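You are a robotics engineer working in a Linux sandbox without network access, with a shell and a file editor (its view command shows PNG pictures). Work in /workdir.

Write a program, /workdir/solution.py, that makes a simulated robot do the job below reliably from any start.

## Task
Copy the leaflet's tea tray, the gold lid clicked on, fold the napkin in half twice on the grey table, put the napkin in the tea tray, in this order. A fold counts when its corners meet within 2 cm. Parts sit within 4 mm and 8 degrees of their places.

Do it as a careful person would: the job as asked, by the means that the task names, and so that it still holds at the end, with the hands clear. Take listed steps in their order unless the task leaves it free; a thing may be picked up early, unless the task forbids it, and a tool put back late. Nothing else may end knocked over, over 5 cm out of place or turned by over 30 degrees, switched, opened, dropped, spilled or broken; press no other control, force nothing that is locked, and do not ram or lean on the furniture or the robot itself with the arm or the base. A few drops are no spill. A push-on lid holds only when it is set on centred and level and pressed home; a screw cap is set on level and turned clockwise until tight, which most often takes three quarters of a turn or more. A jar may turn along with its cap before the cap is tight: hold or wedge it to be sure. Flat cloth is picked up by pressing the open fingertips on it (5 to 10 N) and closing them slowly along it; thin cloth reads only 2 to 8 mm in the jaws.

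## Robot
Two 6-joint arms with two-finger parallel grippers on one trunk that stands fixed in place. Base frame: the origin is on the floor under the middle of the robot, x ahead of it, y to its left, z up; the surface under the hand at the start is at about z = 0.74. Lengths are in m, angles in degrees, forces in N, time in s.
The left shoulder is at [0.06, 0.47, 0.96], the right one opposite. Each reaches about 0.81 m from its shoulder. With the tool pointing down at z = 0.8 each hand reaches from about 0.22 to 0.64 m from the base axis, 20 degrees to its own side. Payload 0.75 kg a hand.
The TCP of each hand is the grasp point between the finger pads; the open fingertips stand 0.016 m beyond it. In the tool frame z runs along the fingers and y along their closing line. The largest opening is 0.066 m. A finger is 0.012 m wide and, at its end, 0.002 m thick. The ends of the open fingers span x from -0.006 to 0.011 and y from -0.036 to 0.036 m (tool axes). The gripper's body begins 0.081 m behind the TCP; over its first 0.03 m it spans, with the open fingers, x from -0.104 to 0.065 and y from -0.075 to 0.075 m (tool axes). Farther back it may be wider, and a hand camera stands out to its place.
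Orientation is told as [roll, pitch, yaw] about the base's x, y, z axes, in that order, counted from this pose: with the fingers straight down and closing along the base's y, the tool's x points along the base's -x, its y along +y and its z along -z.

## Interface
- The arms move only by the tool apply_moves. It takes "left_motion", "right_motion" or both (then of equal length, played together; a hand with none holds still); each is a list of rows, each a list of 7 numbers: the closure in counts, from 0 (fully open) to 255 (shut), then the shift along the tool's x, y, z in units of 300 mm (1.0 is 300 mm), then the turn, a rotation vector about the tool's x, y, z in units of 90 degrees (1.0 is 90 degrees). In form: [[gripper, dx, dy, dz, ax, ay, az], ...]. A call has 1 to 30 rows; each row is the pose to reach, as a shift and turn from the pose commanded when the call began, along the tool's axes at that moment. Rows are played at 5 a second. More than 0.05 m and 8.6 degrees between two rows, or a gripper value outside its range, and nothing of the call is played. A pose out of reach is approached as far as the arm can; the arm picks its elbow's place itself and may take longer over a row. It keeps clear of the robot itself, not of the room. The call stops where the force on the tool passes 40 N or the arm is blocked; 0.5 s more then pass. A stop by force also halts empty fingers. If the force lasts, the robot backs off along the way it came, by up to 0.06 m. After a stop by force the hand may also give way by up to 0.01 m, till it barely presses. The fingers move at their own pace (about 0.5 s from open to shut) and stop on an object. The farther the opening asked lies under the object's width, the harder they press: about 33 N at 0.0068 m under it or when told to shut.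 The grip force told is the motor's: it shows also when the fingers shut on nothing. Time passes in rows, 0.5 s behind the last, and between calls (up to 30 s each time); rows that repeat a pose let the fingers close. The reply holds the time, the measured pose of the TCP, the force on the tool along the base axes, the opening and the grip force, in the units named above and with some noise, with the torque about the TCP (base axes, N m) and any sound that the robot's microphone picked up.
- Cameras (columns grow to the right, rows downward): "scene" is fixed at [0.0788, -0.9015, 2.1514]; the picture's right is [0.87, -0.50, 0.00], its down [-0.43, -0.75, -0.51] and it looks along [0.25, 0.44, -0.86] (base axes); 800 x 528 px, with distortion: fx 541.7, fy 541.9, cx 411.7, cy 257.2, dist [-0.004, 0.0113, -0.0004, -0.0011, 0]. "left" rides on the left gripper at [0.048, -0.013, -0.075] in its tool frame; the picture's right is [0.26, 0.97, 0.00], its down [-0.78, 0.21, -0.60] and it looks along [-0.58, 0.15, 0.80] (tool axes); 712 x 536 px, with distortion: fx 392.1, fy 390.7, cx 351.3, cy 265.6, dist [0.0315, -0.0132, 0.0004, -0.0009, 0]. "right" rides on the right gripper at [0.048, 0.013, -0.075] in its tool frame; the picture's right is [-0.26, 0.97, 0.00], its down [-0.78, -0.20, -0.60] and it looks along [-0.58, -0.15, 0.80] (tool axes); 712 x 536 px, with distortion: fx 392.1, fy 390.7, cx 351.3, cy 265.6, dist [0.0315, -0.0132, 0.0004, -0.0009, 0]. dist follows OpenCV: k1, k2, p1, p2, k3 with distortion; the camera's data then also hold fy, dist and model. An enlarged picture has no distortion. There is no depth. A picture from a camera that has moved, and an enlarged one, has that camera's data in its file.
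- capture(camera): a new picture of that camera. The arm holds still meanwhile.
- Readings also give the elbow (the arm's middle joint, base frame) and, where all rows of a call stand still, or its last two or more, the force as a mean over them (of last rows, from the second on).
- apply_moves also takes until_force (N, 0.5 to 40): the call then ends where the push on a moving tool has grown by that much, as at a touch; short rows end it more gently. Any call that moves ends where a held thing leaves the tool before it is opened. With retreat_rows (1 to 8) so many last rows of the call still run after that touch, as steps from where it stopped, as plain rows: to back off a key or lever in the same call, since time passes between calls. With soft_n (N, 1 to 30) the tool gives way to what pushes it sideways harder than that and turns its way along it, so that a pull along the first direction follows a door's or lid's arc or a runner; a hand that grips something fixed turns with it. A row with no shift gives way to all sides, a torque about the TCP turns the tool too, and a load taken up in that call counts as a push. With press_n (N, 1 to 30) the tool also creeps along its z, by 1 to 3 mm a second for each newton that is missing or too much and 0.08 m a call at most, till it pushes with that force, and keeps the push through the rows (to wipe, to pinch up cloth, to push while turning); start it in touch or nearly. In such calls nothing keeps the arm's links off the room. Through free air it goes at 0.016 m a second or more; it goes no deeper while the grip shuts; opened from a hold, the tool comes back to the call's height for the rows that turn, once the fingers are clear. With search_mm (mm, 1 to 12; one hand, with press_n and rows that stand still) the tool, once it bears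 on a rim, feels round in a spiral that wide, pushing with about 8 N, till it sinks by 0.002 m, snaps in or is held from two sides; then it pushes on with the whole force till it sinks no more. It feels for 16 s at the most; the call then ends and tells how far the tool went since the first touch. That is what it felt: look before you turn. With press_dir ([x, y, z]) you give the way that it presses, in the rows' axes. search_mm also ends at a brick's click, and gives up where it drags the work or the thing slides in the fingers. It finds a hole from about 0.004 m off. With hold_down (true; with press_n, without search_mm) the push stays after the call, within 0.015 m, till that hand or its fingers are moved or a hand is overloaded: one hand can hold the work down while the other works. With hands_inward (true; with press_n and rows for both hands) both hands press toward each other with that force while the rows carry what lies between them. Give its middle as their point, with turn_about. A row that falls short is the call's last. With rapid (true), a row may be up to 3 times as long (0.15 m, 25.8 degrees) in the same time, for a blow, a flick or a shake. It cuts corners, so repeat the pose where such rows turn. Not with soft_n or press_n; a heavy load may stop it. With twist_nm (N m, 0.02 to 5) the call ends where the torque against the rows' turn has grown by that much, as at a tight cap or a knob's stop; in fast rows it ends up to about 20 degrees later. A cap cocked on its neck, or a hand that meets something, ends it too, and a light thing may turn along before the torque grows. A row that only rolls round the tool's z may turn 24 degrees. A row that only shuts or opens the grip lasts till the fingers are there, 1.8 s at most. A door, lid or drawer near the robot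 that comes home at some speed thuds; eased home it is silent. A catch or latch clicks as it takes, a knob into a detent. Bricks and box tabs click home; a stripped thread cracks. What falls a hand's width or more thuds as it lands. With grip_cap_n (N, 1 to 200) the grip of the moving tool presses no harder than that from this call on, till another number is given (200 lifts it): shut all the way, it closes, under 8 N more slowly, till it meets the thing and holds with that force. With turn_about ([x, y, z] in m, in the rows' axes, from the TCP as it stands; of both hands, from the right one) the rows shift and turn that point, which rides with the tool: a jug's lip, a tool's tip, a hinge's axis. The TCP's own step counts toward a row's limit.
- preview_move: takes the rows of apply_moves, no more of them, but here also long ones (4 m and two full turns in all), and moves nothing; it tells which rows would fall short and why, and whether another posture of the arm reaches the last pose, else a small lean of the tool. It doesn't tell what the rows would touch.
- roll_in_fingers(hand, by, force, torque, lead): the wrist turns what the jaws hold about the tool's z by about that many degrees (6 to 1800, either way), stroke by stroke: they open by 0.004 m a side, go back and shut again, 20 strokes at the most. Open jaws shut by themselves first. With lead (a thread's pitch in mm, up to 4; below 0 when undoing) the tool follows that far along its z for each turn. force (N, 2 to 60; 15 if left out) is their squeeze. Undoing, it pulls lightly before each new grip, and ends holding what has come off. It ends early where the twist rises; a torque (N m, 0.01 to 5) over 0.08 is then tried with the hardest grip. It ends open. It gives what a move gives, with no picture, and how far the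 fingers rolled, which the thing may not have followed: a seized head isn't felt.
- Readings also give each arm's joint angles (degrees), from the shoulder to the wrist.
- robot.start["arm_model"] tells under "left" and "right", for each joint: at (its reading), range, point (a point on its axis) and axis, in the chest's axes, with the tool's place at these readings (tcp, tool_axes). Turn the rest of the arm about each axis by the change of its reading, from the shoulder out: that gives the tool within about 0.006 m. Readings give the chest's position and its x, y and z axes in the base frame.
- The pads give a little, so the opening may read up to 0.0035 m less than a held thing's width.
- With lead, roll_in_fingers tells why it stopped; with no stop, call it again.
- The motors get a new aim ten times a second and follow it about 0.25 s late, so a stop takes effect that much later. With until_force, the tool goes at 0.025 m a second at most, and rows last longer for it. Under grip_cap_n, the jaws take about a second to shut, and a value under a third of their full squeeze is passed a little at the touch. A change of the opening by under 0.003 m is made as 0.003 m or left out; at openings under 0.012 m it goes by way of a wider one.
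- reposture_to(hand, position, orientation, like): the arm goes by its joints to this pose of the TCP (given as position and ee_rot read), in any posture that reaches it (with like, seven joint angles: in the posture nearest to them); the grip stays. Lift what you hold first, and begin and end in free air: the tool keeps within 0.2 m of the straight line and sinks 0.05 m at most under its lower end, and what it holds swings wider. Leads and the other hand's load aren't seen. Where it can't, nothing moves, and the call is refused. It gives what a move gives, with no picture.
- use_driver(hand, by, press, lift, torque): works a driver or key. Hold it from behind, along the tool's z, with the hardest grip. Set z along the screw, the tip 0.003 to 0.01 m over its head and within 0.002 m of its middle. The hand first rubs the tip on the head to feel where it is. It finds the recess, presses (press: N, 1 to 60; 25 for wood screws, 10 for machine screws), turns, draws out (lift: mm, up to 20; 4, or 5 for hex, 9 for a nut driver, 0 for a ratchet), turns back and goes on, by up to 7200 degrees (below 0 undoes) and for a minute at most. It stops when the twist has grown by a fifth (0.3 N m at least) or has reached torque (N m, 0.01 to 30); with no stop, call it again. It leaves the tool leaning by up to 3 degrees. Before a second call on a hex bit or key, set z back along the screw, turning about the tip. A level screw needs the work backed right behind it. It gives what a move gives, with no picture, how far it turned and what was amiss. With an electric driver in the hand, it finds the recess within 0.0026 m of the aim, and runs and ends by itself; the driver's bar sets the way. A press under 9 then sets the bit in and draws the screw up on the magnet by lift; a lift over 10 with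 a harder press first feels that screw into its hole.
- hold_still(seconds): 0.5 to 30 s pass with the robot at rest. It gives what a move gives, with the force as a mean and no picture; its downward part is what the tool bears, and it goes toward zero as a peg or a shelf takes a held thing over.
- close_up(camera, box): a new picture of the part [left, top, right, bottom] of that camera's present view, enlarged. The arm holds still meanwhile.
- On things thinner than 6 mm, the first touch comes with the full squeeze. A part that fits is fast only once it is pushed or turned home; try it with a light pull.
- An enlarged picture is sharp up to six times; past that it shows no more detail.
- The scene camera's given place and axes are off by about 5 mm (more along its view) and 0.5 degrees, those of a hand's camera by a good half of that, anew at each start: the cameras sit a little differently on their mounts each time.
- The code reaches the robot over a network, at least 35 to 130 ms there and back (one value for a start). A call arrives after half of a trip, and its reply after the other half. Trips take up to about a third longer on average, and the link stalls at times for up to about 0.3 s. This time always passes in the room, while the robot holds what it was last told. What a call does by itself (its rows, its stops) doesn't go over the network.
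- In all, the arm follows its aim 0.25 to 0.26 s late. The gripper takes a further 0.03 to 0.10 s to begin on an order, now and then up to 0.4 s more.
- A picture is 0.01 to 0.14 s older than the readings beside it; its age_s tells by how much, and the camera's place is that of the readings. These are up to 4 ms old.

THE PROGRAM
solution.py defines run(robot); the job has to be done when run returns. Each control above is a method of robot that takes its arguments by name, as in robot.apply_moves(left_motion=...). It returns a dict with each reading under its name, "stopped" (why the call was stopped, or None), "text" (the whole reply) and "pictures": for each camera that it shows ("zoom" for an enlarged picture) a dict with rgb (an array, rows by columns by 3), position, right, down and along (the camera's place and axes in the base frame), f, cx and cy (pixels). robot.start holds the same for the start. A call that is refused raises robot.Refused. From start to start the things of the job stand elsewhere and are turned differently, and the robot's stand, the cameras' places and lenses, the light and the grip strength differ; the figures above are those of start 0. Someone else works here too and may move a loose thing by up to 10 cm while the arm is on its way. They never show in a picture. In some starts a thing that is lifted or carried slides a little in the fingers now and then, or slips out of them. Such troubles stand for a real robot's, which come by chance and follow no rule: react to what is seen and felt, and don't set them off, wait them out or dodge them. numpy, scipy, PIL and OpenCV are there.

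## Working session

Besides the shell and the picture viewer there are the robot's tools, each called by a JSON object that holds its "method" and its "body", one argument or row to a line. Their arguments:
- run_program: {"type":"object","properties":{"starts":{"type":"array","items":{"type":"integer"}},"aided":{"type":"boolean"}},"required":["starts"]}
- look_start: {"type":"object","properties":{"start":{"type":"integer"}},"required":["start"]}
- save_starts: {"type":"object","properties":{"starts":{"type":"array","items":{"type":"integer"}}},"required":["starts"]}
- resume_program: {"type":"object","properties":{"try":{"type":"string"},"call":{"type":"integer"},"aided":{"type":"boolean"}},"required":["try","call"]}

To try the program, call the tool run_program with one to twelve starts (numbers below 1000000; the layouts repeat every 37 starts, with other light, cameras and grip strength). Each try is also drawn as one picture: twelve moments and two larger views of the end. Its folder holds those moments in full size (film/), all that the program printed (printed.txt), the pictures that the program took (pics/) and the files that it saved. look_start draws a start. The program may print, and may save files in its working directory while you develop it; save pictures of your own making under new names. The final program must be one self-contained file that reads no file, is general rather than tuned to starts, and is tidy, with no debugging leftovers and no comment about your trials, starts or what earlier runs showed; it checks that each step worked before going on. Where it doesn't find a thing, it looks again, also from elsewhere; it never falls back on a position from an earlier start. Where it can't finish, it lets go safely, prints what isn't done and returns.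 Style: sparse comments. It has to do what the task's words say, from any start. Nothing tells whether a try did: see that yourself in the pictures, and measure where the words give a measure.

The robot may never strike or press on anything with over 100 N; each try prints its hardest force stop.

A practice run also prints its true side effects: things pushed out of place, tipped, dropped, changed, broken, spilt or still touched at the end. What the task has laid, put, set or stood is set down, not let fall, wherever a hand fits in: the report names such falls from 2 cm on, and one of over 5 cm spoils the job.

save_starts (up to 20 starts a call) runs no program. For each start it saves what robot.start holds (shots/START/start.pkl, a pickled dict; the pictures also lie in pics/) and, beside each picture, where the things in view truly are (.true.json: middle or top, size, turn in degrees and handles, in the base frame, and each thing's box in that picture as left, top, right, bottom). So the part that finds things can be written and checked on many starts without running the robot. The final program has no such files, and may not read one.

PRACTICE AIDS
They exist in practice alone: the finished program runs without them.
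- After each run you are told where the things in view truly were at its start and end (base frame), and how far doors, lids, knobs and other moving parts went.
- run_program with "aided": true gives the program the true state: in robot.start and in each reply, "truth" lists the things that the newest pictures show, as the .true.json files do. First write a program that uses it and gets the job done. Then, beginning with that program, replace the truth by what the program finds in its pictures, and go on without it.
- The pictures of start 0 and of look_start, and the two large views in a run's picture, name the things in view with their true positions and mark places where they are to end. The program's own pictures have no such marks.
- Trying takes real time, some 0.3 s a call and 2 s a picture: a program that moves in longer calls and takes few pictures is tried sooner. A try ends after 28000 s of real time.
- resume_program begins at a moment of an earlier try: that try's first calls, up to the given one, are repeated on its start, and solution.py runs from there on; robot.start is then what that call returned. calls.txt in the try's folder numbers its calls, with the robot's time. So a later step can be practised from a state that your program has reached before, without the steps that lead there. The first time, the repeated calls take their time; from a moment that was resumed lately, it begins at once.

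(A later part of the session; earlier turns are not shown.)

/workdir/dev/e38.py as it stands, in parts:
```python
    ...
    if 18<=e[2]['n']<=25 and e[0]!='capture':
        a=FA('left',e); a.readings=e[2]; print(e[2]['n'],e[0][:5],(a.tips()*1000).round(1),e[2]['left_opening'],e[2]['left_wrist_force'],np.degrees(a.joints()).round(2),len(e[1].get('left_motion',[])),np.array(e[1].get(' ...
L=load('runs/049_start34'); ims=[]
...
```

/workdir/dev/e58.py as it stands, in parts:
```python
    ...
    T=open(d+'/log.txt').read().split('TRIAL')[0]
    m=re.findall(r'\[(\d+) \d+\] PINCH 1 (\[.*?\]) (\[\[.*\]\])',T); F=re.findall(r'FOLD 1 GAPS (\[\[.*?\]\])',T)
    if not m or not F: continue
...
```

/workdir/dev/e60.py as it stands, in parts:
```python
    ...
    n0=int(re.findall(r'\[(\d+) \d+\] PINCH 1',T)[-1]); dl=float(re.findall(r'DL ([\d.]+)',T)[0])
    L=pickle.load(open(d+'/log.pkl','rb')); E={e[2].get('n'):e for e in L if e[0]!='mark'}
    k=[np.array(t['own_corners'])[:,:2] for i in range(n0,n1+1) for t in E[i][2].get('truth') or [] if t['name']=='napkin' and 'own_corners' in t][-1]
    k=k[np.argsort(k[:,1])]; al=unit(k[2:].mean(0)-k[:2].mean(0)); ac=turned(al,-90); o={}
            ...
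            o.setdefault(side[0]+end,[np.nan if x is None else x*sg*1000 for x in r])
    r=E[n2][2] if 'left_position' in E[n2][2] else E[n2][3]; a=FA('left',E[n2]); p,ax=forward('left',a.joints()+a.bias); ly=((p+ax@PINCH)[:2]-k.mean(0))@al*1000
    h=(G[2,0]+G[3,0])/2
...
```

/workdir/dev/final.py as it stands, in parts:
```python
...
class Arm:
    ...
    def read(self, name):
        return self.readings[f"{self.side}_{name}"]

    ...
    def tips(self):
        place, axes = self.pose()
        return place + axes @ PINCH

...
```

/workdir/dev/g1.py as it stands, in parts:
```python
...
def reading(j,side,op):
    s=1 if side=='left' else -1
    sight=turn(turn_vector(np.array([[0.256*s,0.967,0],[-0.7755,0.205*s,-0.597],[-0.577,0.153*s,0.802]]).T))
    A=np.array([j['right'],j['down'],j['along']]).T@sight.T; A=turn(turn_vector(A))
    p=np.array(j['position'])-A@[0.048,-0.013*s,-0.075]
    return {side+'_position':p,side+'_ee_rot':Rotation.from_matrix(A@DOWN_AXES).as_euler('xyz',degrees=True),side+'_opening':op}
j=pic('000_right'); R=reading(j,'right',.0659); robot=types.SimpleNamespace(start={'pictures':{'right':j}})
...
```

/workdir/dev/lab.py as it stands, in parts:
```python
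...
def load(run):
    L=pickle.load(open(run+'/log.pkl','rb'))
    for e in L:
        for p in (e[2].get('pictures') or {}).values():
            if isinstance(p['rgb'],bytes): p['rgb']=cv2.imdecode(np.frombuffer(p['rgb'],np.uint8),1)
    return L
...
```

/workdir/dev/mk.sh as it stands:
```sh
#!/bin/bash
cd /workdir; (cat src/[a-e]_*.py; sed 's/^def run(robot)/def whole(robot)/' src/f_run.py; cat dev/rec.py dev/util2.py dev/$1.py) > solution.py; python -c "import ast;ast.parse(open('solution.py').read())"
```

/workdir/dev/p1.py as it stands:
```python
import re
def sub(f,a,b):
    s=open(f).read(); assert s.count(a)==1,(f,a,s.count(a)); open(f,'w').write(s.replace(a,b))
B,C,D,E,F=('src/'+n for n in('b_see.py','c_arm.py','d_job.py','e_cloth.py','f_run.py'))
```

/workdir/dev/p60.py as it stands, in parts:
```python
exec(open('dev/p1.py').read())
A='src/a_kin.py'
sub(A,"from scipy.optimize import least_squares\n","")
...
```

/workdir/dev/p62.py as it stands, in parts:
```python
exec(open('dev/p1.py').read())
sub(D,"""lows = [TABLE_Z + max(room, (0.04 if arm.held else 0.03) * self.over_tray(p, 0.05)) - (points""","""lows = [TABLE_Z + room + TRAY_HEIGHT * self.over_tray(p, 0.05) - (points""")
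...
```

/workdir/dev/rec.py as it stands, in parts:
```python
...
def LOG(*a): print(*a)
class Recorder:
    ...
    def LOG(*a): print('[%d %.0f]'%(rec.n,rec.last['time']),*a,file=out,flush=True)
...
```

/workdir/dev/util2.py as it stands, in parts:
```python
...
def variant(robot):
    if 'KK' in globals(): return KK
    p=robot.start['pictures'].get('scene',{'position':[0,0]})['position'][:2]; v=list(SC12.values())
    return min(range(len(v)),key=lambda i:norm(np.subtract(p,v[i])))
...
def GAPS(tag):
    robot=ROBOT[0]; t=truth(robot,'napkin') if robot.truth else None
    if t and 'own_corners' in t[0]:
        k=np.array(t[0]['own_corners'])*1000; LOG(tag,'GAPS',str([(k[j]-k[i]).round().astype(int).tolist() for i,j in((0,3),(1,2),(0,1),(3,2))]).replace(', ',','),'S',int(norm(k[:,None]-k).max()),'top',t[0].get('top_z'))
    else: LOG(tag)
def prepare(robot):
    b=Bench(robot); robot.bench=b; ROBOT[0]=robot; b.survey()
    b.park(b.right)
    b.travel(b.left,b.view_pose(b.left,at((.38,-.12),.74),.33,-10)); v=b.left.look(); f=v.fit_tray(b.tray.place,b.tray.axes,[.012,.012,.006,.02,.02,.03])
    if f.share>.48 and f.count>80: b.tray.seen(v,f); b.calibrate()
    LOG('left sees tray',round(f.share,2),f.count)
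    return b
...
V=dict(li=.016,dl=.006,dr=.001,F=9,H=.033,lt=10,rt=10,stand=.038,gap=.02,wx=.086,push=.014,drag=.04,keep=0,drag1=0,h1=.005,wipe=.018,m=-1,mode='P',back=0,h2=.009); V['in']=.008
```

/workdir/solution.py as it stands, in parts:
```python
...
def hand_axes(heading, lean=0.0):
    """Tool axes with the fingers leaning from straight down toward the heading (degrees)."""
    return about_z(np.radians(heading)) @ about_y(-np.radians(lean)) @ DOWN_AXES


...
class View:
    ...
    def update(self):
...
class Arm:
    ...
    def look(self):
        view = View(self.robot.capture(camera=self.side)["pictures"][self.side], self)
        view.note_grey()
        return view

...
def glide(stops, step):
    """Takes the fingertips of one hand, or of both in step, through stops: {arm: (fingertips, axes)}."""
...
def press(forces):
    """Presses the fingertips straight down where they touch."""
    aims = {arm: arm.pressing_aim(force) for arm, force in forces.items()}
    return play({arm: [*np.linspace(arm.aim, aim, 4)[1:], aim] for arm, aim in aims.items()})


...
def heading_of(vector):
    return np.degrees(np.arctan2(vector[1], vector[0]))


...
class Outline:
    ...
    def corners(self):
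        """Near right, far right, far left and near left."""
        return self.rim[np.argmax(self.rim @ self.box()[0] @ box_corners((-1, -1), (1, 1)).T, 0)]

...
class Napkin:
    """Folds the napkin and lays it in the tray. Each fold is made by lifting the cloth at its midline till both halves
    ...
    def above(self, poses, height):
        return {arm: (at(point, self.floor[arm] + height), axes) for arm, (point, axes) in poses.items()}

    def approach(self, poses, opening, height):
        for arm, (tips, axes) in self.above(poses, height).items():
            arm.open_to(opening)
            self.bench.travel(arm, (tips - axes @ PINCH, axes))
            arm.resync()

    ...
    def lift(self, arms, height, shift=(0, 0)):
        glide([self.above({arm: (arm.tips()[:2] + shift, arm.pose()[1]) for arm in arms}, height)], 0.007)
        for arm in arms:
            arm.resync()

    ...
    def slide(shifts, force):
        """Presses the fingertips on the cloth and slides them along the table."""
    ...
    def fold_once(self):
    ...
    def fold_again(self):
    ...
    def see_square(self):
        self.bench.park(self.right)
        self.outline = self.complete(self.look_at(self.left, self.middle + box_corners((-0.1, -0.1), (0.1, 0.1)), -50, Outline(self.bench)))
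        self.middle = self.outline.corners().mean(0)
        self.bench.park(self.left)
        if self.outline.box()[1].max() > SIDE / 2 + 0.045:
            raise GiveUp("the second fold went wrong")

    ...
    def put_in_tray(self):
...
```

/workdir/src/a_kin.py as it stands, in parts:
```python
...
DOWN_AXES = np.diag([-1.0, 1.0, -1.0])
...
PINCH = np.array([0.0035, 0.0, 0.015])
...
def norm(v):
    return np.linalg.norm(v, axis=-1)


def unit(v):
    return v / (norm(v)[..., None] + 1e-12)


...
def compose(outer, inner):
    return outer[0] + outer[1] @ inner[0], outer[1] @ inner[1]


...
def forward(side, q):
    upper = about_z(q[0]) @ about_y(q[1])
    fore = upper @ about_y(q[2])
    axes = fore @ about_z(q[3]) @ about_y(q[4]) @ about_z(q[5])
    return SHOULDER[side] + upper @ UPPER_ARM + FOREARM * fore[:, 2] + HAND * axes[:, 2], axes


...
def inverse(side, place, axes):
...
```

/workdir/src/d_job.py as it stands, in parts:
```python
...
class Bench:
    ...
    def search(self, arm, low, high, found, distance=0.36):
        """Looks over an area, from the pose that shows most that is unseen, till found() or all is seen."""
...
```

```bash
cd /workdir && for r in runs/04[0-9]* runs/05[0-7]*; do [ -f $r/log.txt ] && grep -q "FOLD 1 GAPS" $r/log.txt && echo ${r#runs/} $(grep -h "FOLD 1 GAPS" $r/log.txt | head -1| sed 's/.*GAPS//; s/S .*//' | cut -d']' -f1,2) $(grep -h "PINCH 1" $r/log.txt | tail -1 | sed 's/.*PINCH 1//; s/\.0,/,/g; s/\.0\]/]/g; s/ //g'); done | sed 's/start//' | tail -90 | paste - -
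```

```text
050_12 [[2,-7,-1],[4,-8,-1 [0.0052,0.0046][[451,250,743],[458,-58,743]]	050_123 [[4,-8,-1],[6,-8,0 [0.002,0.0021][[453,249,743],[458,-56,743]]
050_160 [[4,-8,-1],[4,-8,0 [0.0047,0.0032][[452,251,743],[458,-59,743]]	050_197 [[3,-8,-1],[7,-9,0 [0.0056,0.0043][[452,247,743],[457,-59,743]]
050_234 [[3,-8,-1],[4,-8,0 [0.0048,0.0053][[452,249,743],[458,-57,743]]	050_271 [[6,-7,0],[4,-8,-1 [0.0053,0.002][[454,247,742],[456,-62,742]]
050_308 [[7,-7,0],[6,-8,0 [0.0043,0.0047][[449,250,744],[455,-60,743]]	050_345 [[7,-7,0],[7,-7,0 [0.0042,0.0039][[455,249,743],[458,-60,743]]
050_382 [[5,-8,0],[6,-8,0 [0.0073,0.0048][[451,249,743],[458,-59,743]]	050_419 [[2,-7,-1],[6,-8,0 [0.005,0.0035][[454,249,743],[457,-58,743]]
050_49 [[5,-8,0],[5,-8,0 [0.0055,0.0055][[449,250,744],[454,-58,742]]	050_86 [[4,-9,-1],[8,-8,0 [0.0048,0.0034][[452,250,743],[456,-59,743]]
051_10 [[5,-8,-1],[5,-8,0 [0.0048,0.0032][[447,147,742],[484,-160,742]]	051_11 [[8,-7,0],[5,-6,0 [0.005,0.0049][[380,70,742],[394,-236,743]]
051_14 [[9,-7,0],[7,-7,0 [0.0022,0.0067][[444,42,742],[479,-264,743]]	051_17 [[3,-11,-1],[9,-10,0 [0.0023,0.0019][[416,88,742],[500,-208,742]]
051_19 [[6,10,-1],[-33,9,0 [0.0046,0.0046][[465,138,742],[529,-164,743]]	051_24 [[4,-7,0],[4,-7,0 [0.0046,0.0022][[445,250,742],[469,-59,743]]
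051_29 [[4,-7,-1],[5,-7,0 [0.0014,0.0019][[469,178,742],[478,-131,742]]	051_30 [[3,-7,-1],[3,-8,-1 [0.0049,0.0026][[439,154,742],[475,-153,742]]
051_8 [[4,-8,-1],[2,-8,0 [0.0019,0.0019][[420,125,742],[451,-179,743]]	052_12 [[4,-8,-1],[9,-8,0 [0.0043,0.0038][[453,250,743],[457,-58,742]]
052_123 [[5,-8,0],[5,-8,0 [0.002,0.002][[450,249,742],[459,-58,743]]	052_160 [[5,-8,0],[8,-8,0 [0.0018,0.0022][[453,249,743],[459,-59,743]]
052_197 [[3,-9,-1],[7,-8,0 [0.0019,0.0019][[451,249,743],[457,-61,742]]	052_234 [[6,-6,0],[5,-7,0 [0.0048,0.0041][[452,246,743],[457,-58,743]]
052_271 [[2,-8,-1],[4,-8,0 [0.0045,0.0025][[454,247,742],[457,-61,742]]	052_308 [[4,-8,0],[7,-8,0 [0.005,0.0047][[449,251,743],[455,-57,743]]
052_345 [[5,-8,0],[8,-9,0 [0.0057,0.0044][[453,251,744],[459,-57,743]]	052_382 [[7,-7,0],[4,-7,0 [0.0053,0.005][[453,247,743],[457,-60,742]]
052_419 [[7,-7,0],[4,-7,0 [0.002,0.0049][[454,247,743],[456,-57,743]]	052_49 [[4,-8,-1],[4,-8,-1 [0.0055,0.0051][[450,249,745],[456,-57,743]]
052_86 [[3,-9,-1],[5,-8,-1 [0.0041,0.0041][[452,249,743],[458,-58,743]]	053_12 [[4,-7,0],[5,-7,0 [0.0046,0.002][[452,250,743],[456,-57,743]]
053_123 [[5,-8,0],[6,-8,0 [0.0039,0.005][[452,248,743],[455,-57,743]]	053_160 [[4,-8,-1],[7,-8,0 [0.0032,0.0032][[452,250,743],[458,-60,743]]
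053_197 [[3,-9,-1],[6,-7,0 [0.0043,0.0043][[452,248,742],[457,-59,742]]	053_234 [[7,-8,0],[4,-7,0 [0.006,0.0019][[452,248,743],[456,-59,742]]
053_271 [[3,-9,-1],[5,-8,0 [0.0053,0.0034][[456,248,742],[458,-62,742]]	053_308 [[3,-9,-1],[4,-7,0 [0.005,0.004][[452,248,744],[457,-57,743]]
053_345 [[3,-9,-1],[3,-8,0 [0.0054,0.0052][[452,251,743],[458,-58,743]]	053_382 [[9,-7,0],[3,-5,0 [0.005,0.0053][[453,247,743],[457,-60,742]]
053_419 [[1,-10,-1],[4,-9,-1 [0.0042,0.0043][[451,250,743],[457,-58,743]]	053_49 [[5,-9,0],[7,-8,0 [0.0046,0.0053][[449,248,745],[455,-60,743]]
053_86 [[5,-7,0],[5,-7,0 [0.0048,0.0024][[452,249,743],[456,-59,743]]	054_1 [[2,-10,-1],[7,-9,-1 [0.0063,0.0045][[440,175,742],[443,-134,742]]
054_15 [[5,-8,0],[3,-6,0 [0.0036,0.0035][[446,39,742],[462,-272,742]]	054_16 [[2,-9,-1],[3,-9,-1 [0.0039,0.0044][[507,33,742],[488,-275,741]]
054_2 [[2,-12,0],[5,-11,-1 [0.005,0.0034][[526,238,742],[529,-70,742]]	054_22 [[1,-10,0],[2,-8,-1 [0.0048,0.0031][[449,151,742],[456,-149,742]]
054_3 [[6,-7,0],[3,-7,0 [0.0046,0.002][[435,135,742],[499,-168,742]]	054_32 [[6,-8,0],[6,-8,0 [0.0041,0.0058][[372,185,743],[437,-116,742]]
054_33 [[3,-9,-1],[3,-8,0 [0.006,0.0044][[467,69,742],[469,-241,742]]	054_4 [[4,-8,-1],[4,-8,-1 [0.0044,0.0046][[468,177,742],[508,-128,742]]
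054_6 [[3,-9,-1],[4,-8,-1 [0.0044,0.0043][[436,122,742],[456,-186,743]]	054_7 [[8,-8,0],[4,-7,0 [0.0055,0.0049][[431,155,743],[447,-153,742]]
055_12 [[6,-7,0],[4,-7,0 [0.0055,0.002][[454,248,743],[456,-59,742]]	055_123 [[4,-7,0],[3,-7,0 [0.0057,0.0029][[453,248,743],[457,-58,743]]
055_160 [[6,-8,0],[4,-7,0 [0.0047,0.0047][[454,251,743],[459,-58,743]]	055_197 [[6,-8,0],[3,-6,0 [0.005,0.0043][[452,246,743],[456,-59,742]]
055_234 [[15,-9,0],[3,-6,0 [0.005,0.0053][[451,249,743],[456,-56,743]]	055_271 [[3,-8,-1],[4,-7,0 [0.0045,0.0028][[455,247,742],[456,-62,742]]
055_308 [[14,-8,0],[4,-6,0 [0.0054,0.0043][[451,249,743],[455,-59,743]]	055_345 [[3,-8,-1],[2,-8,0 [0.002,0.0029][[452,248,743],[458,-58,743]]
055_382 [[2,-10,-1],[4,-9,-1 [0.005,0.0056][[451,250,743],[458,-60,743]]	055_419 [[3,-10,-1],[5,-9,-1 [0.0046,0.005][[454,246,743],[458,-57,743]]
055_49 [[13,-6,0],[3,-7,0 [0.0048,0.0055][[450,249,744],[457,-58,742]]	055_86 [[3,-10,-1],[5,-8,0 [0.0044,0.0037][[451,250,743],[457,-60,742]]
056_12 [[4,-8,0],[5,-7,0 [0.0049,0.0041][[446,249,743],[457,-58,742]]	056_123 [[5,-8,-1],[4,-7,0 [0.002,0.002][[443,249,743],[457,-58,743]]
056_160 [[-6,9,-1],[-26,10,0 [0.0054,0.0032][[446,249,743],[446,-59,743]]	056_197 [[2,-10,-1],[4,-8,0 [0.0034,0.005][[441,248,743],[457,-59,742]]
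056_234 [[-33,-25,0],[6,-25,-1 [0.005,0.0022][[439,249,743],[457,-57,742]]	056_271 [[-14,-2,0],[-28,1,-1 [0.002,0.0022][[441,248,742],[441,-61,742]]
056_308 [[-32,-23,0],[4,-25,-1 [0.0043,0.0036][[437,248,743],[456,-58,743]]	056_345 [[72,-16,0],[3,10,0 [0.0031,0.0027][[460,251,743],[457,-58,743]]
056_382 [[77,-19,0],[3,11,0 [0.0053,0.0045][[461,249,743],[460,-59,742]]	056_419 [[67,-15,0],[4,9,-1 [0.0035,0.0041][[464,249,743],[456,-58,743]]
056_49 [[6,-14,0],[7,-12,-1 [0.0022,0.0053][[449,249,745],[450,-57,743]]	056_86 [[4,-8,-1],[3,-7,0 [0.0048,0.0027][[445,249,743],[454,-59,743]]
057_31 [[4,-9,-1],[5,-8,0 [0.0018,0.0022][[465,87,742],[446,-223,743]]	057_38 [[6,-7,0],[4,-6,0 [0.004,0.002][[439,175,742],[440,-135,742]]
057_39 [[2,-9,-1],[5,-9,-1 [0.0047,0.0043][[523,239,743],[528,-71,742]]	057_46 [[7,-6,0],[4,-7,0 [0.0016,0.0026][[436,226,743],[467,-82,742]]
057_48 [[-22,-18,0],[4,-19,0 [0.0039,0.0039][[377,71,742],[390,-236,743]]	057_51 [[-19,-18,0],[6,-18,0 [0.0045,0.0039][[441,41,742],[483,-264,743]]
057_57 [[6,-8,0],[5,-7,0 [0.0018,0.0021][[415,243,742],[436,-63,743]]	057_61 [[4,-9,-1],[5,-9,0 [0.0037,0.0044][[441,250,743],[468,-58,743]]
057_65 [[5,-7,0],[3,-6,0 [0.0018,0.0018][[444,92,742],[489,-215,742]]	057_67 [[16,-6,0],[4,-5,0 [0.0046,0.0046][[437,154,742],[473,-152,742]]
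```

```bash
cd /workdir && cat > dev/g2.py <<'EOF'
import pickle,glob,re,numpy as np,multiprocessing as mp
exec(open('src/a_kin.py').read())
def one(r):
    try: t=open(r+'/log.txt').read()
    except: return
    m=list(re.finditer(r'\[(\d+) \d+\] PINCH 1 (\[.*?\]) (\[\[.*\]\])',t)); g=re.search(r'FOLD 1 GAPS (\S+)',t)
    if not m or not g: return
    n=int(m[-1].group(1)); tips=np.array(eval(m[-1].group(3))); g=eval(g.group(1))
    L=pickle.load(open(r+'/log.pkl','rb')); k=None; last=None; hov={}
    for name,kw,d,prev in L:
        if name=='mark' or d['n']>n: continue
        for x in d.get('truth') or []:
            if x['name']=='napkin' and 'own_corners' in x: k=np.array(x['own_corners'])*1000
        if 'left_position' in d: last=d
    k=k[:,:2]; c=k.mean(0); o=np.argsort(k[:,1]); R,Lf=k[o[:2]],k[o[2:]]; s=r[5:].replace('start','').ljust(8)
    for side,e,tp,gg in(('left',Lf,tips[0],g[0]),('right',R,tips[1],g[1])):
        al=unit(e[np.argmax(e[:,0])]-e[np.argmin(e[:,0])]); out=unit(e.mean(0)-c)
        b=last['arms'][side][0]; ax=Rotation.from_euler('xyz',last[side+'_ee_rot'],degrees=True).as_matrix()@DOWN_AXES
        q=inverse(side,np.array(last[side+'_position']),ax); ax=forward(side,q+b)[1]
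        s+=' | e %5.1f in %4.0f gap %4d roll %4.1f lean %2.0f Fx %5.1f y %4d'%((tp[:2]-e.mean(0))@al,-(tp[:2]-e.mean(0))@out,gg[0],np.degrees(ax[2,1]),np.degrees(np.arccos(-ax[2,2])),last[side+'_wrist_force'][0],tp[1])
    return s
with mp.Pool(4) as p:
    for s in p.map(one,sorted(glob.glob('runs/05[14567]*'))):
        if s: print(s)
EOF
python dev/g2.py
```

```text
051_10   | e  -4.1 in   17 gap    5 roll -0.2 lean 14 Fx  -0.9 y  147 | e  -2.8 in   18 gap    5 roll -0.2 lean 14 Fx  -0.8 y -160
051_11   | e  -3.7 in   19 gap    8 roll  0.1 lean 14 Fx  -0.8 y   70 | e   0.6 in   18 gap    5 roll  0.0 lean 14 Fx  -0.2 y -236
051_14   | e  -0.9 in   23 gap    9 roll  0.1 lean 14 Fx  -3.6 y   42 | e  -4.7 in   13 gap    7 roll  0.1 lean 14 Fx  -1.7 y -264
051_17   | e  -0.8 in   19 gap    3 roll -0.2 lean 14 Fx  -0.5 y   88 | e  -2.2 in   17 gap    9 roll  0.0 lean 14 Fx   0.3 y -208
051_19   | e   0.1 in   16 gap    6 roll  0.1 lean 14 Fx  -1.1 y  138 | e -11.0 in   20 gap  -33 roll  0.1 lean 14 Fx  -2.2 y -164
051_24   | e   7.3 in   19 gap    4 roll  0.1 lean 14 Fx  -2.4 y  250 | e   4.9 in   15 gap    4 roll  0.2 lean 14 Fx  -1.6 y  -59
051_29   | e  -3.0 in   16 gap    4 roll -0.3 lean 14 Fx  -1.2 y  178 | e  -2.0 in   19 gap    5 roll -0.1 lean 14 Fx  -2.0 y -131
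051_30   | e   5.4 in   18 gap    3 roll -0.0 lean 14 Fx  -3.4 y  154 | e   7.1 in   17 gap    3 roll  0.2 lean 14 Fx  -2.3 y -153
051_8    | e  -0.4 in   19 gap    4 roll -0.3 lean 14 Fx  -0.7 y  125 | e   0.5 in   20 gap    2 roll -0.0 lean 14 Fx  -1.3 y -179
054_1    | e   3.4 in   17 gap    2 roll  0.0 lean 14 Fx  -1.6 y  175 | e   7.6 in   18 gap    7 roll -0.5 lean 14 Fx  -0.1 y -134
054_15   | e  -5.4 in   15 gap    5 roll  0.2 lean 14 Fx   0.7 y   39 | e  -3.6 in   17 gap    3 roll -0.0 lean 13 Fx  -1.1 y -272
054_16   | e   1.5 in   20 gap    2 roll -0.2 lean 20 Fx  -4.0 y   33 | e   4.1 in   15 gap    3 roll  0.1 lean 14 Fx  -1.4 y -275
054_2    | e   1.3 in   18 gap    2 roll  0.2 lean 14 Fx  -1.0 y  238 | e   2.2 in   18 gap    5 roll -0.1 lean 16 Fx  -3.0 y  -70
054_22   | e   1.6 in   20 gap    1 roll -0.3 lean 15 Fx  -0.3 y  151 | e   0.8 in   24 gap    2 roll -0.1 lean 14 Fx  -1.4 y -149
054_3    | e   1.9 in   17 gap    6 roll  0.0 lean 14 Fx  -2.6 y  135 | e   0.9 in   18 gap    3 roll -0.2 lean 14 Fx   0.1 y -168
054_32   | e   2.4 in   18 gap    6 roll -0.1 lean 14 Fx  -1.6 y  185 | e  -0.5 in   18 gap    6 roll -0.4 lean 14 Fx  -0.2 y -116
054_33   | e  -0.2 in   17 gap    3 roll -0.0 lean 14 Fx  -3.0 y   69 | e   0.2 in   16 gap    3 roll  0.0 lean 14 Fx  -1.5 y -241
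054_4    | e   2.7 in   20 gap    4 roll -0.0 lean 14 Fx   0.2 y  177 | e  -1.0 in   16 gap    4 roll -0.1 lean 14 Fx  -1.5 y -128
054_6    | e   9.1 in   15 gap    3 roll  0.0 lean 14 Fx  -2.3 y  122 | e  15.0 in   20 gap    4 roll  0.4 lean 14 Fx  -0.9 y -186
054_7    | e   2.8 in   19 gap    8 roll  0.0 lean 14 Fx  -1.8 y  155 | e   1.6 in   17 gap    4 roll -0.2 lean 14 Fx  -1.1 y -153
055_12   | e  -2.5 in   16 gap    6 roll  0.2 lean 14 Fx  -0.8 y  248 | e   2.9 in   21 gap    4 roll -0.1 lean 14 Fx  -1.3 y  -59
055_123  | e  -2.5 in   17 gap    4 roll -0.3 lean 14 Fx  -2.5 y  248 | e   3.4 in   21 gap    3 roll  0.1 lean 14 Fx   1.1 y  -58
055_160  | e  -1.2 in   13 gap    6 roll  0.0 lean 14 Fx  -2.9 y  251 | e   5.4 in   22 gap    4 roll -0.0 lean 14 Fx   0.3 y  -58
055_197  | e  -4.0 in   19 gap    6 roll  0.0 lean 14 Fx  -3.0 y  246 | e   2.5 in   20 gap    3 roll -0.1 lean 14 Fx   0.4 y  -59
055_234  | e  -3.8 in   14 gap   15 roll  0.1 lean 14 Fx  -2.2 y  249 | e  -0.4 in   24 gap    3 roll -0.3 lean 14 Fx   0.4 y  -56
055_271  | e  -1.5 in   18 gap    3 roll  0.3 lean 14 Fx  -0.9 y  247 | e   3.5 in   18 gap    4 roll -0.1 lean 14 Fx  -0.2 y  -62
055_308  | e  -3.2 in   15 gap   14 roll  0.3 lean 14 Fx  -0.4 y  249 | e   2.0 in   22 gap    4 roll -0.1 lean 14 Fx   1.4 y  -59
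055_345  | e  -3.1 in   17 gap    3 roll  0.0 lean 14 Fx  -1.2 y  248 | e   3.5 in   22 gap    2 roll -0.1 lean 14 Fx  -2.1 y  -58
055_382  | e  -4.2 in   14 gap    2 roll -0.3 lean 14 Fx  -2.2 y  250 | e   2.6 in   20 gap    4 roll -0.1 lean 14 Fx   1.5 y  -60
055_419  | e  -3.4 in   19 gap    3 roll -0.1 lean 14 Fx  -2.4 y  246 | e   4.3 in   22 gap    5 roll -0.3 lean 14 Fx  -1.2 y  -57
055_49   | e  -5.2 in   14 gap   13 roll  0.0 lean 14 Fx  -1.3 y  249 | e   2.5 in   23 gap    3 roll -0.2 lean 14 Fx   1.5 y  -58
055_86   | e  -3.7 in   15 gap    3 roll -0.2 lean 14 Fx  -2.5 y  250 | e   2.5 in   20 gap    5 roll -0.2 lean 14 Fx  -0.2 y  -60
056_12   | e  -7.6 in   15 gap    4 roll  0.1 lean 14 Fx  -1.2 y  249 | e   2.6 in   21 gap    5 roll -0.2 lean 14 Fx  -1.1 y  -58
056_123  | e  -6.8 in   14 gap    5 roll  0.0 lean 14 Fx  -1.0 y  249 | e   2.8 in   22 gap    4 roll -0.3 lean 14 Fx  -0.1 y  -58
056_160  | e -15.4 in   21 gap   -6 roll  0.1 lean 14 Fx  -0.7 y  249 | e -12.4 in   14 gap  -26 roll -0.2 lean 14 Fx  -2.3 y  -59
056_197  | e  -8.8 in   15 gap    2 roll  0.3 lean 14 Fx  -1.0 y  248 | e   4.2 in   22 gap    4 roll -0.0 lean 14 Fx   0.2 y  -59
056_234  | e -16.2 in   15 gap  -33 roll -0.1 lean 14 Fx  -1.9 y  249 | e   2.0 in   23 gap    6 roll -0.0 lean 14 Fx   2.8 y  -57
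056_271  | e -12.6 in   19 gap  -14 roll -0.4 lean 14 Fx  -1.5 y  248 | e -12.8 in   15 gap  -28 roll -0.0 lean 14 Fx  -1.3 y  -61
056_308  | e -20.0 in   17 gap  -32 roll -0.3 lean 14 Fx  -2.0 y  248 | e   2.4 in   21 gap    4 roll -0.3 lean 14 Fx  -1.1 y  -58
056_345  | e  11.1 in   14 gap   72 roll  0.3 lean 14 Fx   0.9 y  251 | e   3.2 in   21 gap    3 roll -0.1 lean 14 Fx  -0.6 y  -58
056_382  | e   9.2 in   15 gap   77 roll  0.2 lean 14 Fx  -1.1 y  249 | e   4.7 in   21 gap    3 roll -0.3 lean 14 Fx  -0.3 y  -59
056_419  | e  11.2 in   15 gap   67 roll  0.0 lean 14 Fx  -0.2 y  249 | e   0.7 in   22 gap    4 roll -0.3 lean 14 Fx  -0.4 y  -58
056_49   | e  -2.5 in   12 gap    6 roll  0.7 lean 14 Fx   1.3 y  249 | e  -2.8 in   25 gap    7 roll -0.2 lean 14 Fx  -1.5 y  -57
056_86   | e  -6.7 in   15 gap    4 roll -0.0 lean 14 Fx  -2.3 y  249 | e   0.2 in   20 gap    3 roll -0.4 lean 14 Fx  -1.2 y  -59
057_31   | e   7.0 in   20 gap    4 roll -0.0 lean 14 Fx  -1.7 y   87 | e   2.5 in   14 gap    5 roll -0.3 lean 14 Fx   0.4 y -223
057_38   | e   1.1 in   19 gap    6 roll  0.2 lean 14 Fx  -0.2 y  175 | e   6.0 in   15 gap    4 roll -0.2 lean 14 Fx   0.0 y -135
057_39   | e  -1.8 in   17 gap    2 roll  0.3 lean 14 Fx  -0.8 y  239 | e  -0.7 in   17 gap    5 roll -0.6 lean 14 Fx   1.1 y  -71
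057_46   | e   8.2 in   19 gap    7 roll  0.1 lean 14 Fx  -0.6 y  226 | e   8.2 in   15 gap    4 roll -0.3 lean 14 Fx   0.7 y  -82
057_48   | e -18.9 in   25 gap  -22 roll  0.2 lean 14 Fx  -2.2 y   71 | e  -2.3 in   11 gap    4 roll -0.1 lean 14 Fx  -0.3 y -236
057_51   | e -15.4 in   29 gap  -19 roll  0.0 lean 14 Fx   0.7 y   41 | e  -3.1 in    6 gap    6 roll -0.1 lean 14 Fx  -0.9 y -264
057_57   | e  -0.1 in   18 gap    6 roll  0.3 lean 14 Fx   0.0 y  243 | e   2.7 in   20 gap    5 roll  0.1 lean 14 Fx   0.0 y  -63
057_61   | e   5.7 in   20 gap    4 roll -0.2 lean 14 Fx  -0.6 y  250 | e   5.0 in   15 gap    5 roll -0.1 lean 14 Fx  -1.7 y  -58
057_65   | e   3.4 in   18 gap    5 roll  0.2 lean 14 Fx  -0.9 y   92 | e   2.9 in   16 gap    3 roll -0.0 lean 14 Fx  -1.7 y -215
057_67   | e   4.8 in   18 gap   16 roll  0.1 lean 14 Fx  -1.3 y  154 | e   4.7 in   18 gap    4 roll -0.4 lean 14 Fx   0.2 y -152
```

```bash
cd /workdir && cat > dev/g3.py <<'EOF'
import pickle,glob,re,numpy as np,multiprocessing as mp
exec(open('src/a_kin.py').read())
H={'cup':27,'honey pot':37.5,'caddy':33.5,'gold lid':8,'pot lid':14.5,'strainer':14.5}
def one(r):
    t=open(r+'/log.txt').read()
    m=re.search(r'\[(\d+) \d+\]   corners left',t); g=re.search(r'FOLD 1 GAPS (\S+)',t)
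    if not m or not g: return
    n=int(m.group(1)); L=pickle.load(open(r+'/log.pkl','rb')); E=[]; view=None; fb=[d for nm,_,d,_ in L if nm!='mark' and d['n']<=n][-1]['arms']['left'][0]
    for name,kw,d,prev in L:
        if name!='capture' or d['n']>n or kw['camera']!='left': continue
        b,cam,_,held=d['arms']['left']; ax=Rotation.from_euler('xyz',prev['left_ee_rot'],degrees=True).as_matrix()@DOWN_AXES
        q=inverse('left',np.array(prev['left_position']),ax); tool=forward('left',q+fb); view=compose(tool,cam),tool
        if held:
            p,a=compose(tool,held[1]); p=p+a[:,2]*H[held[0]]/1000
            c=[np.array(x.get('middle') or x.get('top')) for x in d['truth'] if (x.get('middle') or x.get('top'))]
            c=min(c,key=lambda x:norm((x-p)[:2])); E.append((p-c)[:2]*1000)
    return r[5:]+' held err '+str(np.median(E,0).round(1) if E else None)+' gap '+g.group(1)[:12]+' eye '+str((view[0][0]*1000).round())+' along '+str(view[0][1][:,2].round(2))+' bias '+str(np.degrees(fb).round(1))
with mp.Pool(4) as p:
    for s in p.map(one,sorted(glob.glob('runs/05[47]*'))):
        if s: print(s)
EOF
python dev/g3.py
```

```text
054_start1 held err [-185.6   -8.5] gap [[2,-10,-1], eye [418. 197. 991.] along [ 0.12 -0.32 -0.94] bias [ 2.2 -0.3  0.4 -5.2 -0.6 -0.9]
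054_start15 held err [-237.8  126.1] gap [[5,-8,0],[3 eye [265.  53. 900.] along [ 0.14 -0.3  -0.94] bias [-0.7  0.2  0.1  1.8  1.3 -1.2]
054_start16 held err [-292.5  111. ] gap [[2,-9,-1],[ eye [513. 172. 960.] along [-0.01 -0.72 -0.69] bias [-0.3  0.3 -0.2 -0.3 -1.  -3.1]
054_start2 held err [-211.1 -104. ] gap [[2,-12,0],[ eye [615. 323. 861.] along [ 0.67 -0.53 -0.52] bias [ 0.4  0.3 -0.3 -1.   0.2 -1.1]
054_start22 held err [-40.8 384.9] gap [[1,-10,0],[ eye [267. 170. 898.] along [ 0.18 -0.28 -0.94] bias [ 1.4 -0.   0.2 -1.7  1.7 -1.3]
054_start3 held err [-229.6   40.8] gap [[6,-7,0],[3 eye [408. 152. 990.] along [ 0.17 -0.29 -0.94] bias [ 0.8  0.2  0.  -1.3  0.2 -0.6]
054_start32 held err [-189.5   -8.6] gap [[6,-8,0],[6 eye [322. 204. 840.] along [-0.89 -0.31 -0.34] bias [ 0.7 -0.1  0.1 -2.7 -0.8 -2. ]
054_start33 held err [-233.7  110.9] gap [[3,-9,-1],[ eye [444. 136. 986.] along [ 0.17 -0.48 -0.86] bias [-0.   0.1 -0.1 -0.6 -0.6 -1.4]
054_start4 held err [-102.8  245.7] gap [[4,-8,-1],[ eye [593. 289. 877.] along [ 0.41 -0.65 -0.64] bias [ 0.3 -0.   0.2 -1.5 -1.3  0.5]
054_start6 held err [-238.4   39. ] gap [[3,-9,-1],[ eye [419. 141. 992.] along [ 0.17 -0.29 -0.94] bias [ 0.2  0.5 -0.7 -0.1 -1.7 -3.1]
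054_start7 held err [-233.3   41.9] gap [[8,-8,0],[4 eye [583. 260. 876.] along [ 0.16 -0.75 -0.64] bias [-0.3  0.5 -0.7  0.3 -0.3  1. ]
057_start31 held err [-233.9   90.3] gap [[4,-9,-1],[ eye [289. 118. 901.] along [ 0.09 -0.32 -0.94] bias [ 1.4  0.   0.  -4.4 -2.1 -2.1]
057_start38 held err [  1. 335.] gap [[6,-7,0],[4 eye [415. 200. 990.] along [ 0.12 -0.32 -0.94] bias [ 2.2 -0.2  0.3 -5.1 -0.8 -0.9]
057_start39 held err [-211.3 -104.1] gap [[2,-9,-1],[ eye [632. 348. 855.] along [ 0.52 -0.71 -0.47] bias [ 0.5  0.1 -0.1 -1.2  0.2 -1. ]
057_start46 held err [-226.1  -60.3] gap [[7,-6,0],[4 eye [421. 244. 991.] along [ 0.15 -0.3  -0.94] bias [ 0.8  0.3 -0.4 -2.6 -2.1 -2. ]
057_start48 held err [-173.2   77.3] gap [[-22,-18,0] eye [366. 101. 991.] along [ 0.13 -0.31 -0.94] bias [ 0.8 -0.   0.2 -1.3  2.1 -0.6]
057_start51 held err [-236.6  139.2] gap [[-19,-18,0] eye [260.  37. 901.] along [ 0.21 -0.27 -0.94] bias [ 1.2  0.3 -0.5 -3.7  0.6  0.4]
057_start57 held err [-39.8 285.7] gap [[6,-8,0],[5 eye [397. 260. 990.] along [ 0.15 -0.3  -0.94] bias [-0.4  0.5 -0.5  1.7 -0.2 -0.6]
057_start61 held err [-229.3  -59.6] gap [[4,-9,-1],[ eye [420. 273. 990.] along [ 0.16 -0.3  -0.94] bias [-0.8  0.1  0.   1.2 -2.9  2.9]
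057_start65 held err [-169.    74.2] gap [[5,-7,0],[3 eye [261.  93. 899.] along [ 0.15 -0.31 -0.94] bias [-0.6 -0.1  0.5  1.7 -1.8  0.2]
057_start67 held err [-227.5   41.1] gap [[16,-6,0],[ eye [418. 175. 990.] along [ 0.19 -0.28 -0.94] bias [ 0.8  0.2 -0.3 -2.1 -1.2  1.5]
```

```bash
cd /workdir && python - <<'EOF'
import pickle
L=pickle.load(open('runs/057_start48/log.pkl','rb'))
for x in L[0][2]['truth'][:6]: print({k:v for k,v in x.items() if k not in('box',)})
EOF
```

```text
{'name': 'small tea cup', 'centre': [0.418, 0.308, 0.767], 'size': [0.054, 0.053, 0.054], 'yaw': 120.0, 'tilt': 0, 'foot_top_z': [0.74, 0.794]}
{'name': 'small tea cup', 'centre': [0.317, 0.211, 0.767], 'size': [0.054, 0.053, 0.054], 'yaw': 164.0, 'tilt': 0, 'foot_top_z': [0.74, 0.794]}
{'name': 'honey pot', 'centre': [0.667, 0.27, 0.777], 'size': [0.052, 0.051, 0.075], 'yaw': -67.0, 'tilt': 0, 'foot_top_z': [0.74, 0.815]}
{'name': 'honey pot lid', 'centre': [0.254, 0.445, 0.754], 'size': [0.045, 0.045, 0.029], 'yaw': 153.0, 'tilt': 0, 'foot_top_z': [0.74, 0.769]}
{'name': 'tea caddy', 'centre': [0.583, 0.434, 0.773], 'size': [0.05, 0.05, 0.067], 'yaw': 101.0, 'tilt': 0, 'foot_top_z': [0.74, 0.807]}
{'name': 'tea strainer', 'centre': [0.425, 0.212, 0.754], 'size': [0.057, 0.057, 0.029], 'yaw': -108.0, 'tilt': 0, 'foot_top_z': [0.74, 0.769]}
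```

```bash
cd /workdir && sed -i "s/c=\[np.array(x.get('middle') or x.get('top')) for x in d\['truth'\] if (x.get('middle') or x.get('top'))\]/c=[np.array(x['centre']) for x in d['truth'] if 'centre' in x and x['name']!='napkin']/" dev/g3.py && python dev/g3.py | cut -c1-75
```

```text
054_start1 held err [ 5.4 -0.4] gap [[2,-10,-1], eye [418. 197. 991.] along
054_start15 held err [-5.6  1.6] gap [[5,-8,0],[3 eye [265.  53. 900.] alon
054_start16 held err [ 0.5 -1.8] gap [[2,-9,-1],[ eye [513. 172. 960.] alon
054_start2 held err [1.7 0.2] gap [[2,-12,0],[ eye [615. 323. 861.] along [
054_start22 held err [0.7 2.7] gap [[1,-10,0],[ eye [267. 170. 898.] along 
054_start3 held err [ 2.1 -0.3] gap [[6,-7,0],[3 eye [408. 152. 990.] along
054_start32 held err [ 2.2 -0.8] gap [[6,-8,0],[6 eye [322. 204. 840.] alon
054_start33 held err [ 0.3 -0.2] gap [[3,-9,-1],[ eye [444. 136. 986.] alon
054_start4 held err [ 1.2 -1.7] gap [[4,-8,-1],[ eye [593. 289. 877.] along
054_start6 held err [9.2 1.3] gap [[3,-9,-1],[ eye [419. 141. 992.] along [
054_start7 held err [ 1.6 -0. ] gap [[8,-8,0],[4 eye [583. 260. 876.] along
057_start31 held err [ 6.1 -2.3] gap [[4,-9,-1],[ eye [289. 118. 901.] alon
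057_start38 held err [ 5.8 -0.4] gap [[6,-7,0],[4 eye [415. 200. 990.] alon
057_start39 held err [1.1 1. ] gap [[2,-9,-1],[ eye [632. 348. 855.] along 
057_start46 held err [ 9.6 -0.3] gap [[7,-6,0],[4 eye [421. 244. 991.] alon
057_start48 held err [-4.2  0.2] gap [[-22,-18,0] eye [366. 101. 991.] alon
057_start51 held err [-0.5 -3.8] gap [[-19,-18,0] eye [260.  37. 901.] alon
057_start57 held err [2.5 1.8] gap [[6,-8,0],[5 eye [397. 260. 990.] along 
057_start61 held err [ 5.7 -1.6] gap [[4,-9,-1],[ eye [420. 273. 990.] alon
057_start65 held err [3.  1.9] gap [[5,-7,0],[3 eye [261.  93. 899.] along 
057_start67 held err [4.8 0.1] gap [[16,-6,0],[ eye [418. 175. 990.] along 
```

```bash
cd /workdir && python - <<'EOF'
import pickle,numpy as np,cv2,re
ims=[]
for r in ('057_start48','057_start51','057_start31'):
    L=pickle.load(open('runs/%s/log.pkl'%r,'rb')); t=open('runs/%s/log.txt'%r).read()
    n=int(re.search(r'\[(\d+) \d+\] PINCH 1',t).group(1)); last=None; print(r,re.findall(r'.*(?:OFF|DL|napkin).*',t)[:4]); P=[]
    for name,kw,d,prev in L:
        if name!='capture' or d['n']>n: continue
        P.append(d)
        for x in d.get('truth') or []:
            if x['name']=='napkin' and 'own_corners' in x:
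                k=(np.array(x['own_corners'])[:,:2]*1000).round()
                if last is None or abs(k-last).max()>1.5 or d['n']>n-20: print(' ',d['n'],kw['camera'],k.astype(int).tolist())
                last=k
    for d in P[-5:]:
        p=list(d['pictures'].values())[0]; im=cv2.resize(cv2.imdecode(np.frombuffer(p['rgb'],np.uint8),1)[...,::-1],(396,298)); cv2.putText(im,r+' %d'%d['n'],(3,14),0,.45,(255,0,0),1); ims.append(im)
cv2.imwrite('dev/n134.jpg',np.vstack([np.hstack(ims[i:i+5]) for i in (0,5,10)]))
EOF
sed -n '/def pinch_flat/,/def fold_once/p' runs/057_start48/solution.py; grep -n "def main" -A12 runs/057_start48/solution.py
```

```text
057_start48 ['[0 0] DL 11.0', '[21 41] napkin [[228.0, -258.0], [568.0, -260.0], [556.0, 80.0], [224.0, 82.0]]']
  4 right [[215, 89], [222, -254], [564, -254], [557, 89]]
  351 right [[215, 89], [222, -254], [564, -254], [557, 89]]
  354 left [[215, 89], [222, -254], [564, -254], [557, 89]]
  357 right [[215, 89], [222, -254], [564, -254], [557, 89]]
  360 left [[215, 89], [222, -254], [564, -254], [557, 89]]
  361 right [[215, 89], [222, -254], [564, -254], [557, 89]]
057_start51 ['[0 0] DL 8.0', '[21 38] napkin [[314.0, -294.0], [650.0, -262.0], [610.0, 74.0], [274.0, 42.0]]']
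  4 right [[273, 45], [316, -296], [656, -259], [612, 82]]
  342 left [[273, 45], [316, -296], [656, -259], [612, 82]]
  344 left [[273, 45], [316, -296], [656, -259], [612, 82]]
  347 right [[273, 45], [316, -296], [656, -259], [612, 82]]
  350 left [[273, 45], [316, -296], [656, -259], [612, 82]]
  351 right [[273, 45], [316, -296], [656, -259], [612, 82]]
057_start31 ['[0 0] DL 11.0', '[19 38] napkin [[268.0, -214.0], [604.0, -240.0], [624.0, 74.0], [300.0, 110.0]]']
  4 right [[294, 120], [271, -222], [611, -253], [635, 90]]
  333 right [[294, 120], [271, -222], [611, -253], [635, 90]]
  336 left [[294, 120], [271, -222], [611, -253], [635, 90]]
  338 left [[294, 120], [271, -222], [611, -253], [635, 90]]
  341 right [[294, 120], [271, -222], [611, -253], [635, 90]]
  344 left [[294, 120], [271, -222], [611, -253], [635, 90]]
  345 right [[294, 120], [271, -222], [611, -253], [635, 90]]
    def pinch_flat(self):
        """Pinches up the flat napkin's midline at its left and right edges."""
        corners = self.complete(Outline(self.bench)).corners()
        along, poses = unit(corners[1] + corners[2] - corners[0] - corners[3]), {}
        outs = {arm: arm.outward * turned(along, 90) for arm in self.arms}
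        for arm, out in outs.items():
            self.bench.park(self.bench.other(arm))
            point = self.side_middle(arm, corners, heading_of(-out)) - 0.015 * out - (0.0035 + 0.0015 * arm.outward) * along
            poses[arm] = point, self.side_axes(arm, point, heading_of(-out), 14)
        self.approach(poses, RIDGE_OPENING, 0.03)
        for arm, out in outs.items():
            shift = self.edge_shift(arm, poses[arm][0] + 0.015 * out, out, 0.019)
            poses[arm] = poses[arm][0] + (shift - np.clip(shift, -0.004, 0.009)) * out, poses[arm][1]
        forces = dict.fromkeys(self.arms, 7)
        self.touch_down(poses, forces)
        self.work_jaws(forces, 0)
        LOG('PINCH 1', [arm.read('opening') for arm in self.arms], [np.round(arm.tips() * 1000).tolist() for arm in self.arms])
        for arm, (_, axes) in poses.items():
            self.floor[arm] = arm.tips()[2] - 0.001 - 0.005 * abs(axes[2, 0])
        span = norm(self.left.tips() - self.right.tips())
        self.pick_up(forces)
        return min(corners[:, 0].min(), self.bench.tray.place[0] - TRAY_HALF[0]), span

    def fold_once(self):
1903:def main(robot):
1904-    k=which(robot)
1905-    V.update(dl=(.008,.011)[k%2]); LOG('DL',V['dl']*1000)
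1906-    ROBOT[0]=robot; whole(robot)
```

View /workdir/dev/n134.jpg

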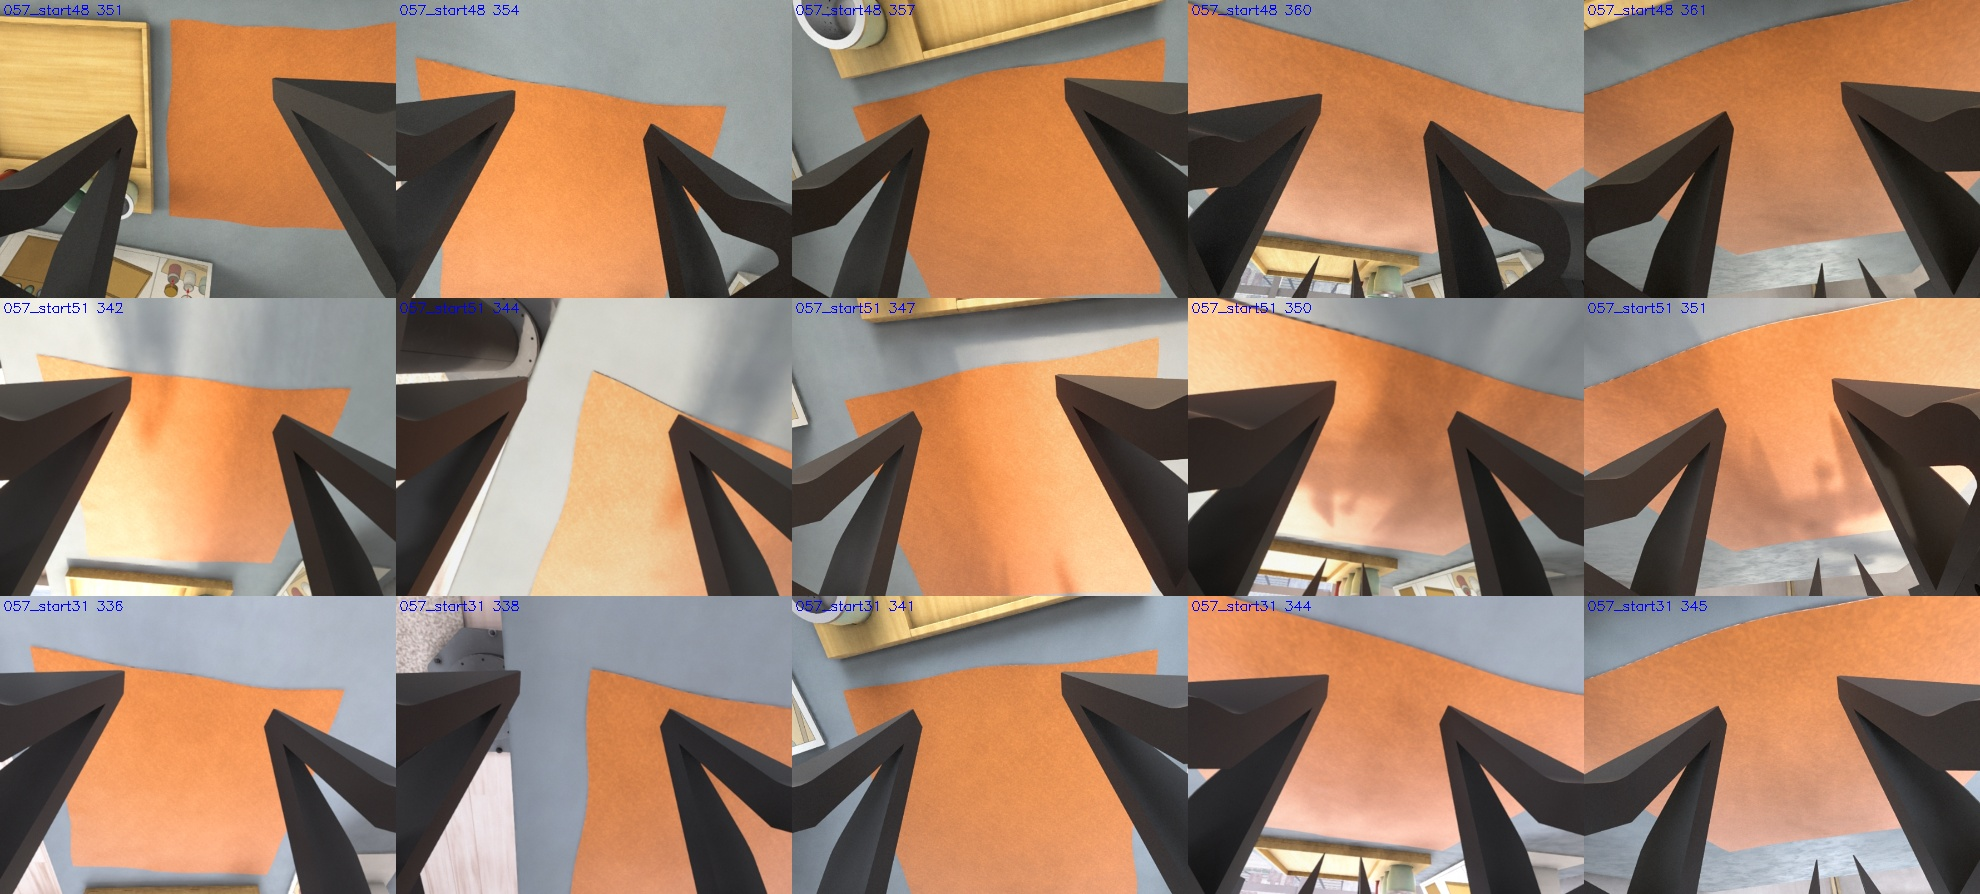

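```bash
cd /workdir && grep -il "iron\|smooth" dev/*.py runs/0[3-5]*_start12/solution.py | tr '\n' ' '; python - <<'EOF'
exec(open('dev/p1.py').read())
sub(E,"heading_of(-out)) - 0.015 * out\n","heading_of(-out)) - 0.015 * out + 0.002 * along\n")
EOF
cat > dev/t_c3.py <<'EOF'
def stroke(N,ix,iy,shift,force,opening=.045):
    arm=N.left; corner=N.outline.corners()[2]
    poses={arm:(corner-[ix,iy],hand_axes(0,6))}
    N.approach(poses,opening,0.04)
    glide([N.above(poses,0.018),N.above(poses,0.006)],0.006)
    press({arm:force}); GAPS('  P')
    if shift: N.slide({arm:np.array([shift,0])},force); GAPS('  D')
    N.lift([arm],0.05); GAPS('STROKE %d %d %d'%(ix*1000,shift*1000,force)); arm.look()
def main(robot):
    k=variant(robot)
    V.update(dl=.0095); LOG('DL',V['dl']*1000)
    b=prepare(robot); N=Napkin(b)
    N.fold_once(); N.fold_again()
    for a in [[(.02,.04,0,8),(.05,.04,.018,4)],[(.05,.04,.018,4),(.05,.04,.018,4)],[(.07,.04,.035,3),(.02,.04,0,8)],[(.13,.04,.02,3),(.04,.04,.035,6)]][k%4]: stroke(N,*a)
    if k>=8: N.see_square(); N.put_in_tray()
EOF
dev/mk.sh t_c3; grep -h "FOLD 2" runs/057*/log.txt | sed 's/.*top//' | tr '\n' ' '
```

```text
dev/m4.py dev/m5.py dev/t_s.py  0.776  0.782  0.766  0.786  0.78  0.78  0.774  0.769  0.764  0.774 
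```

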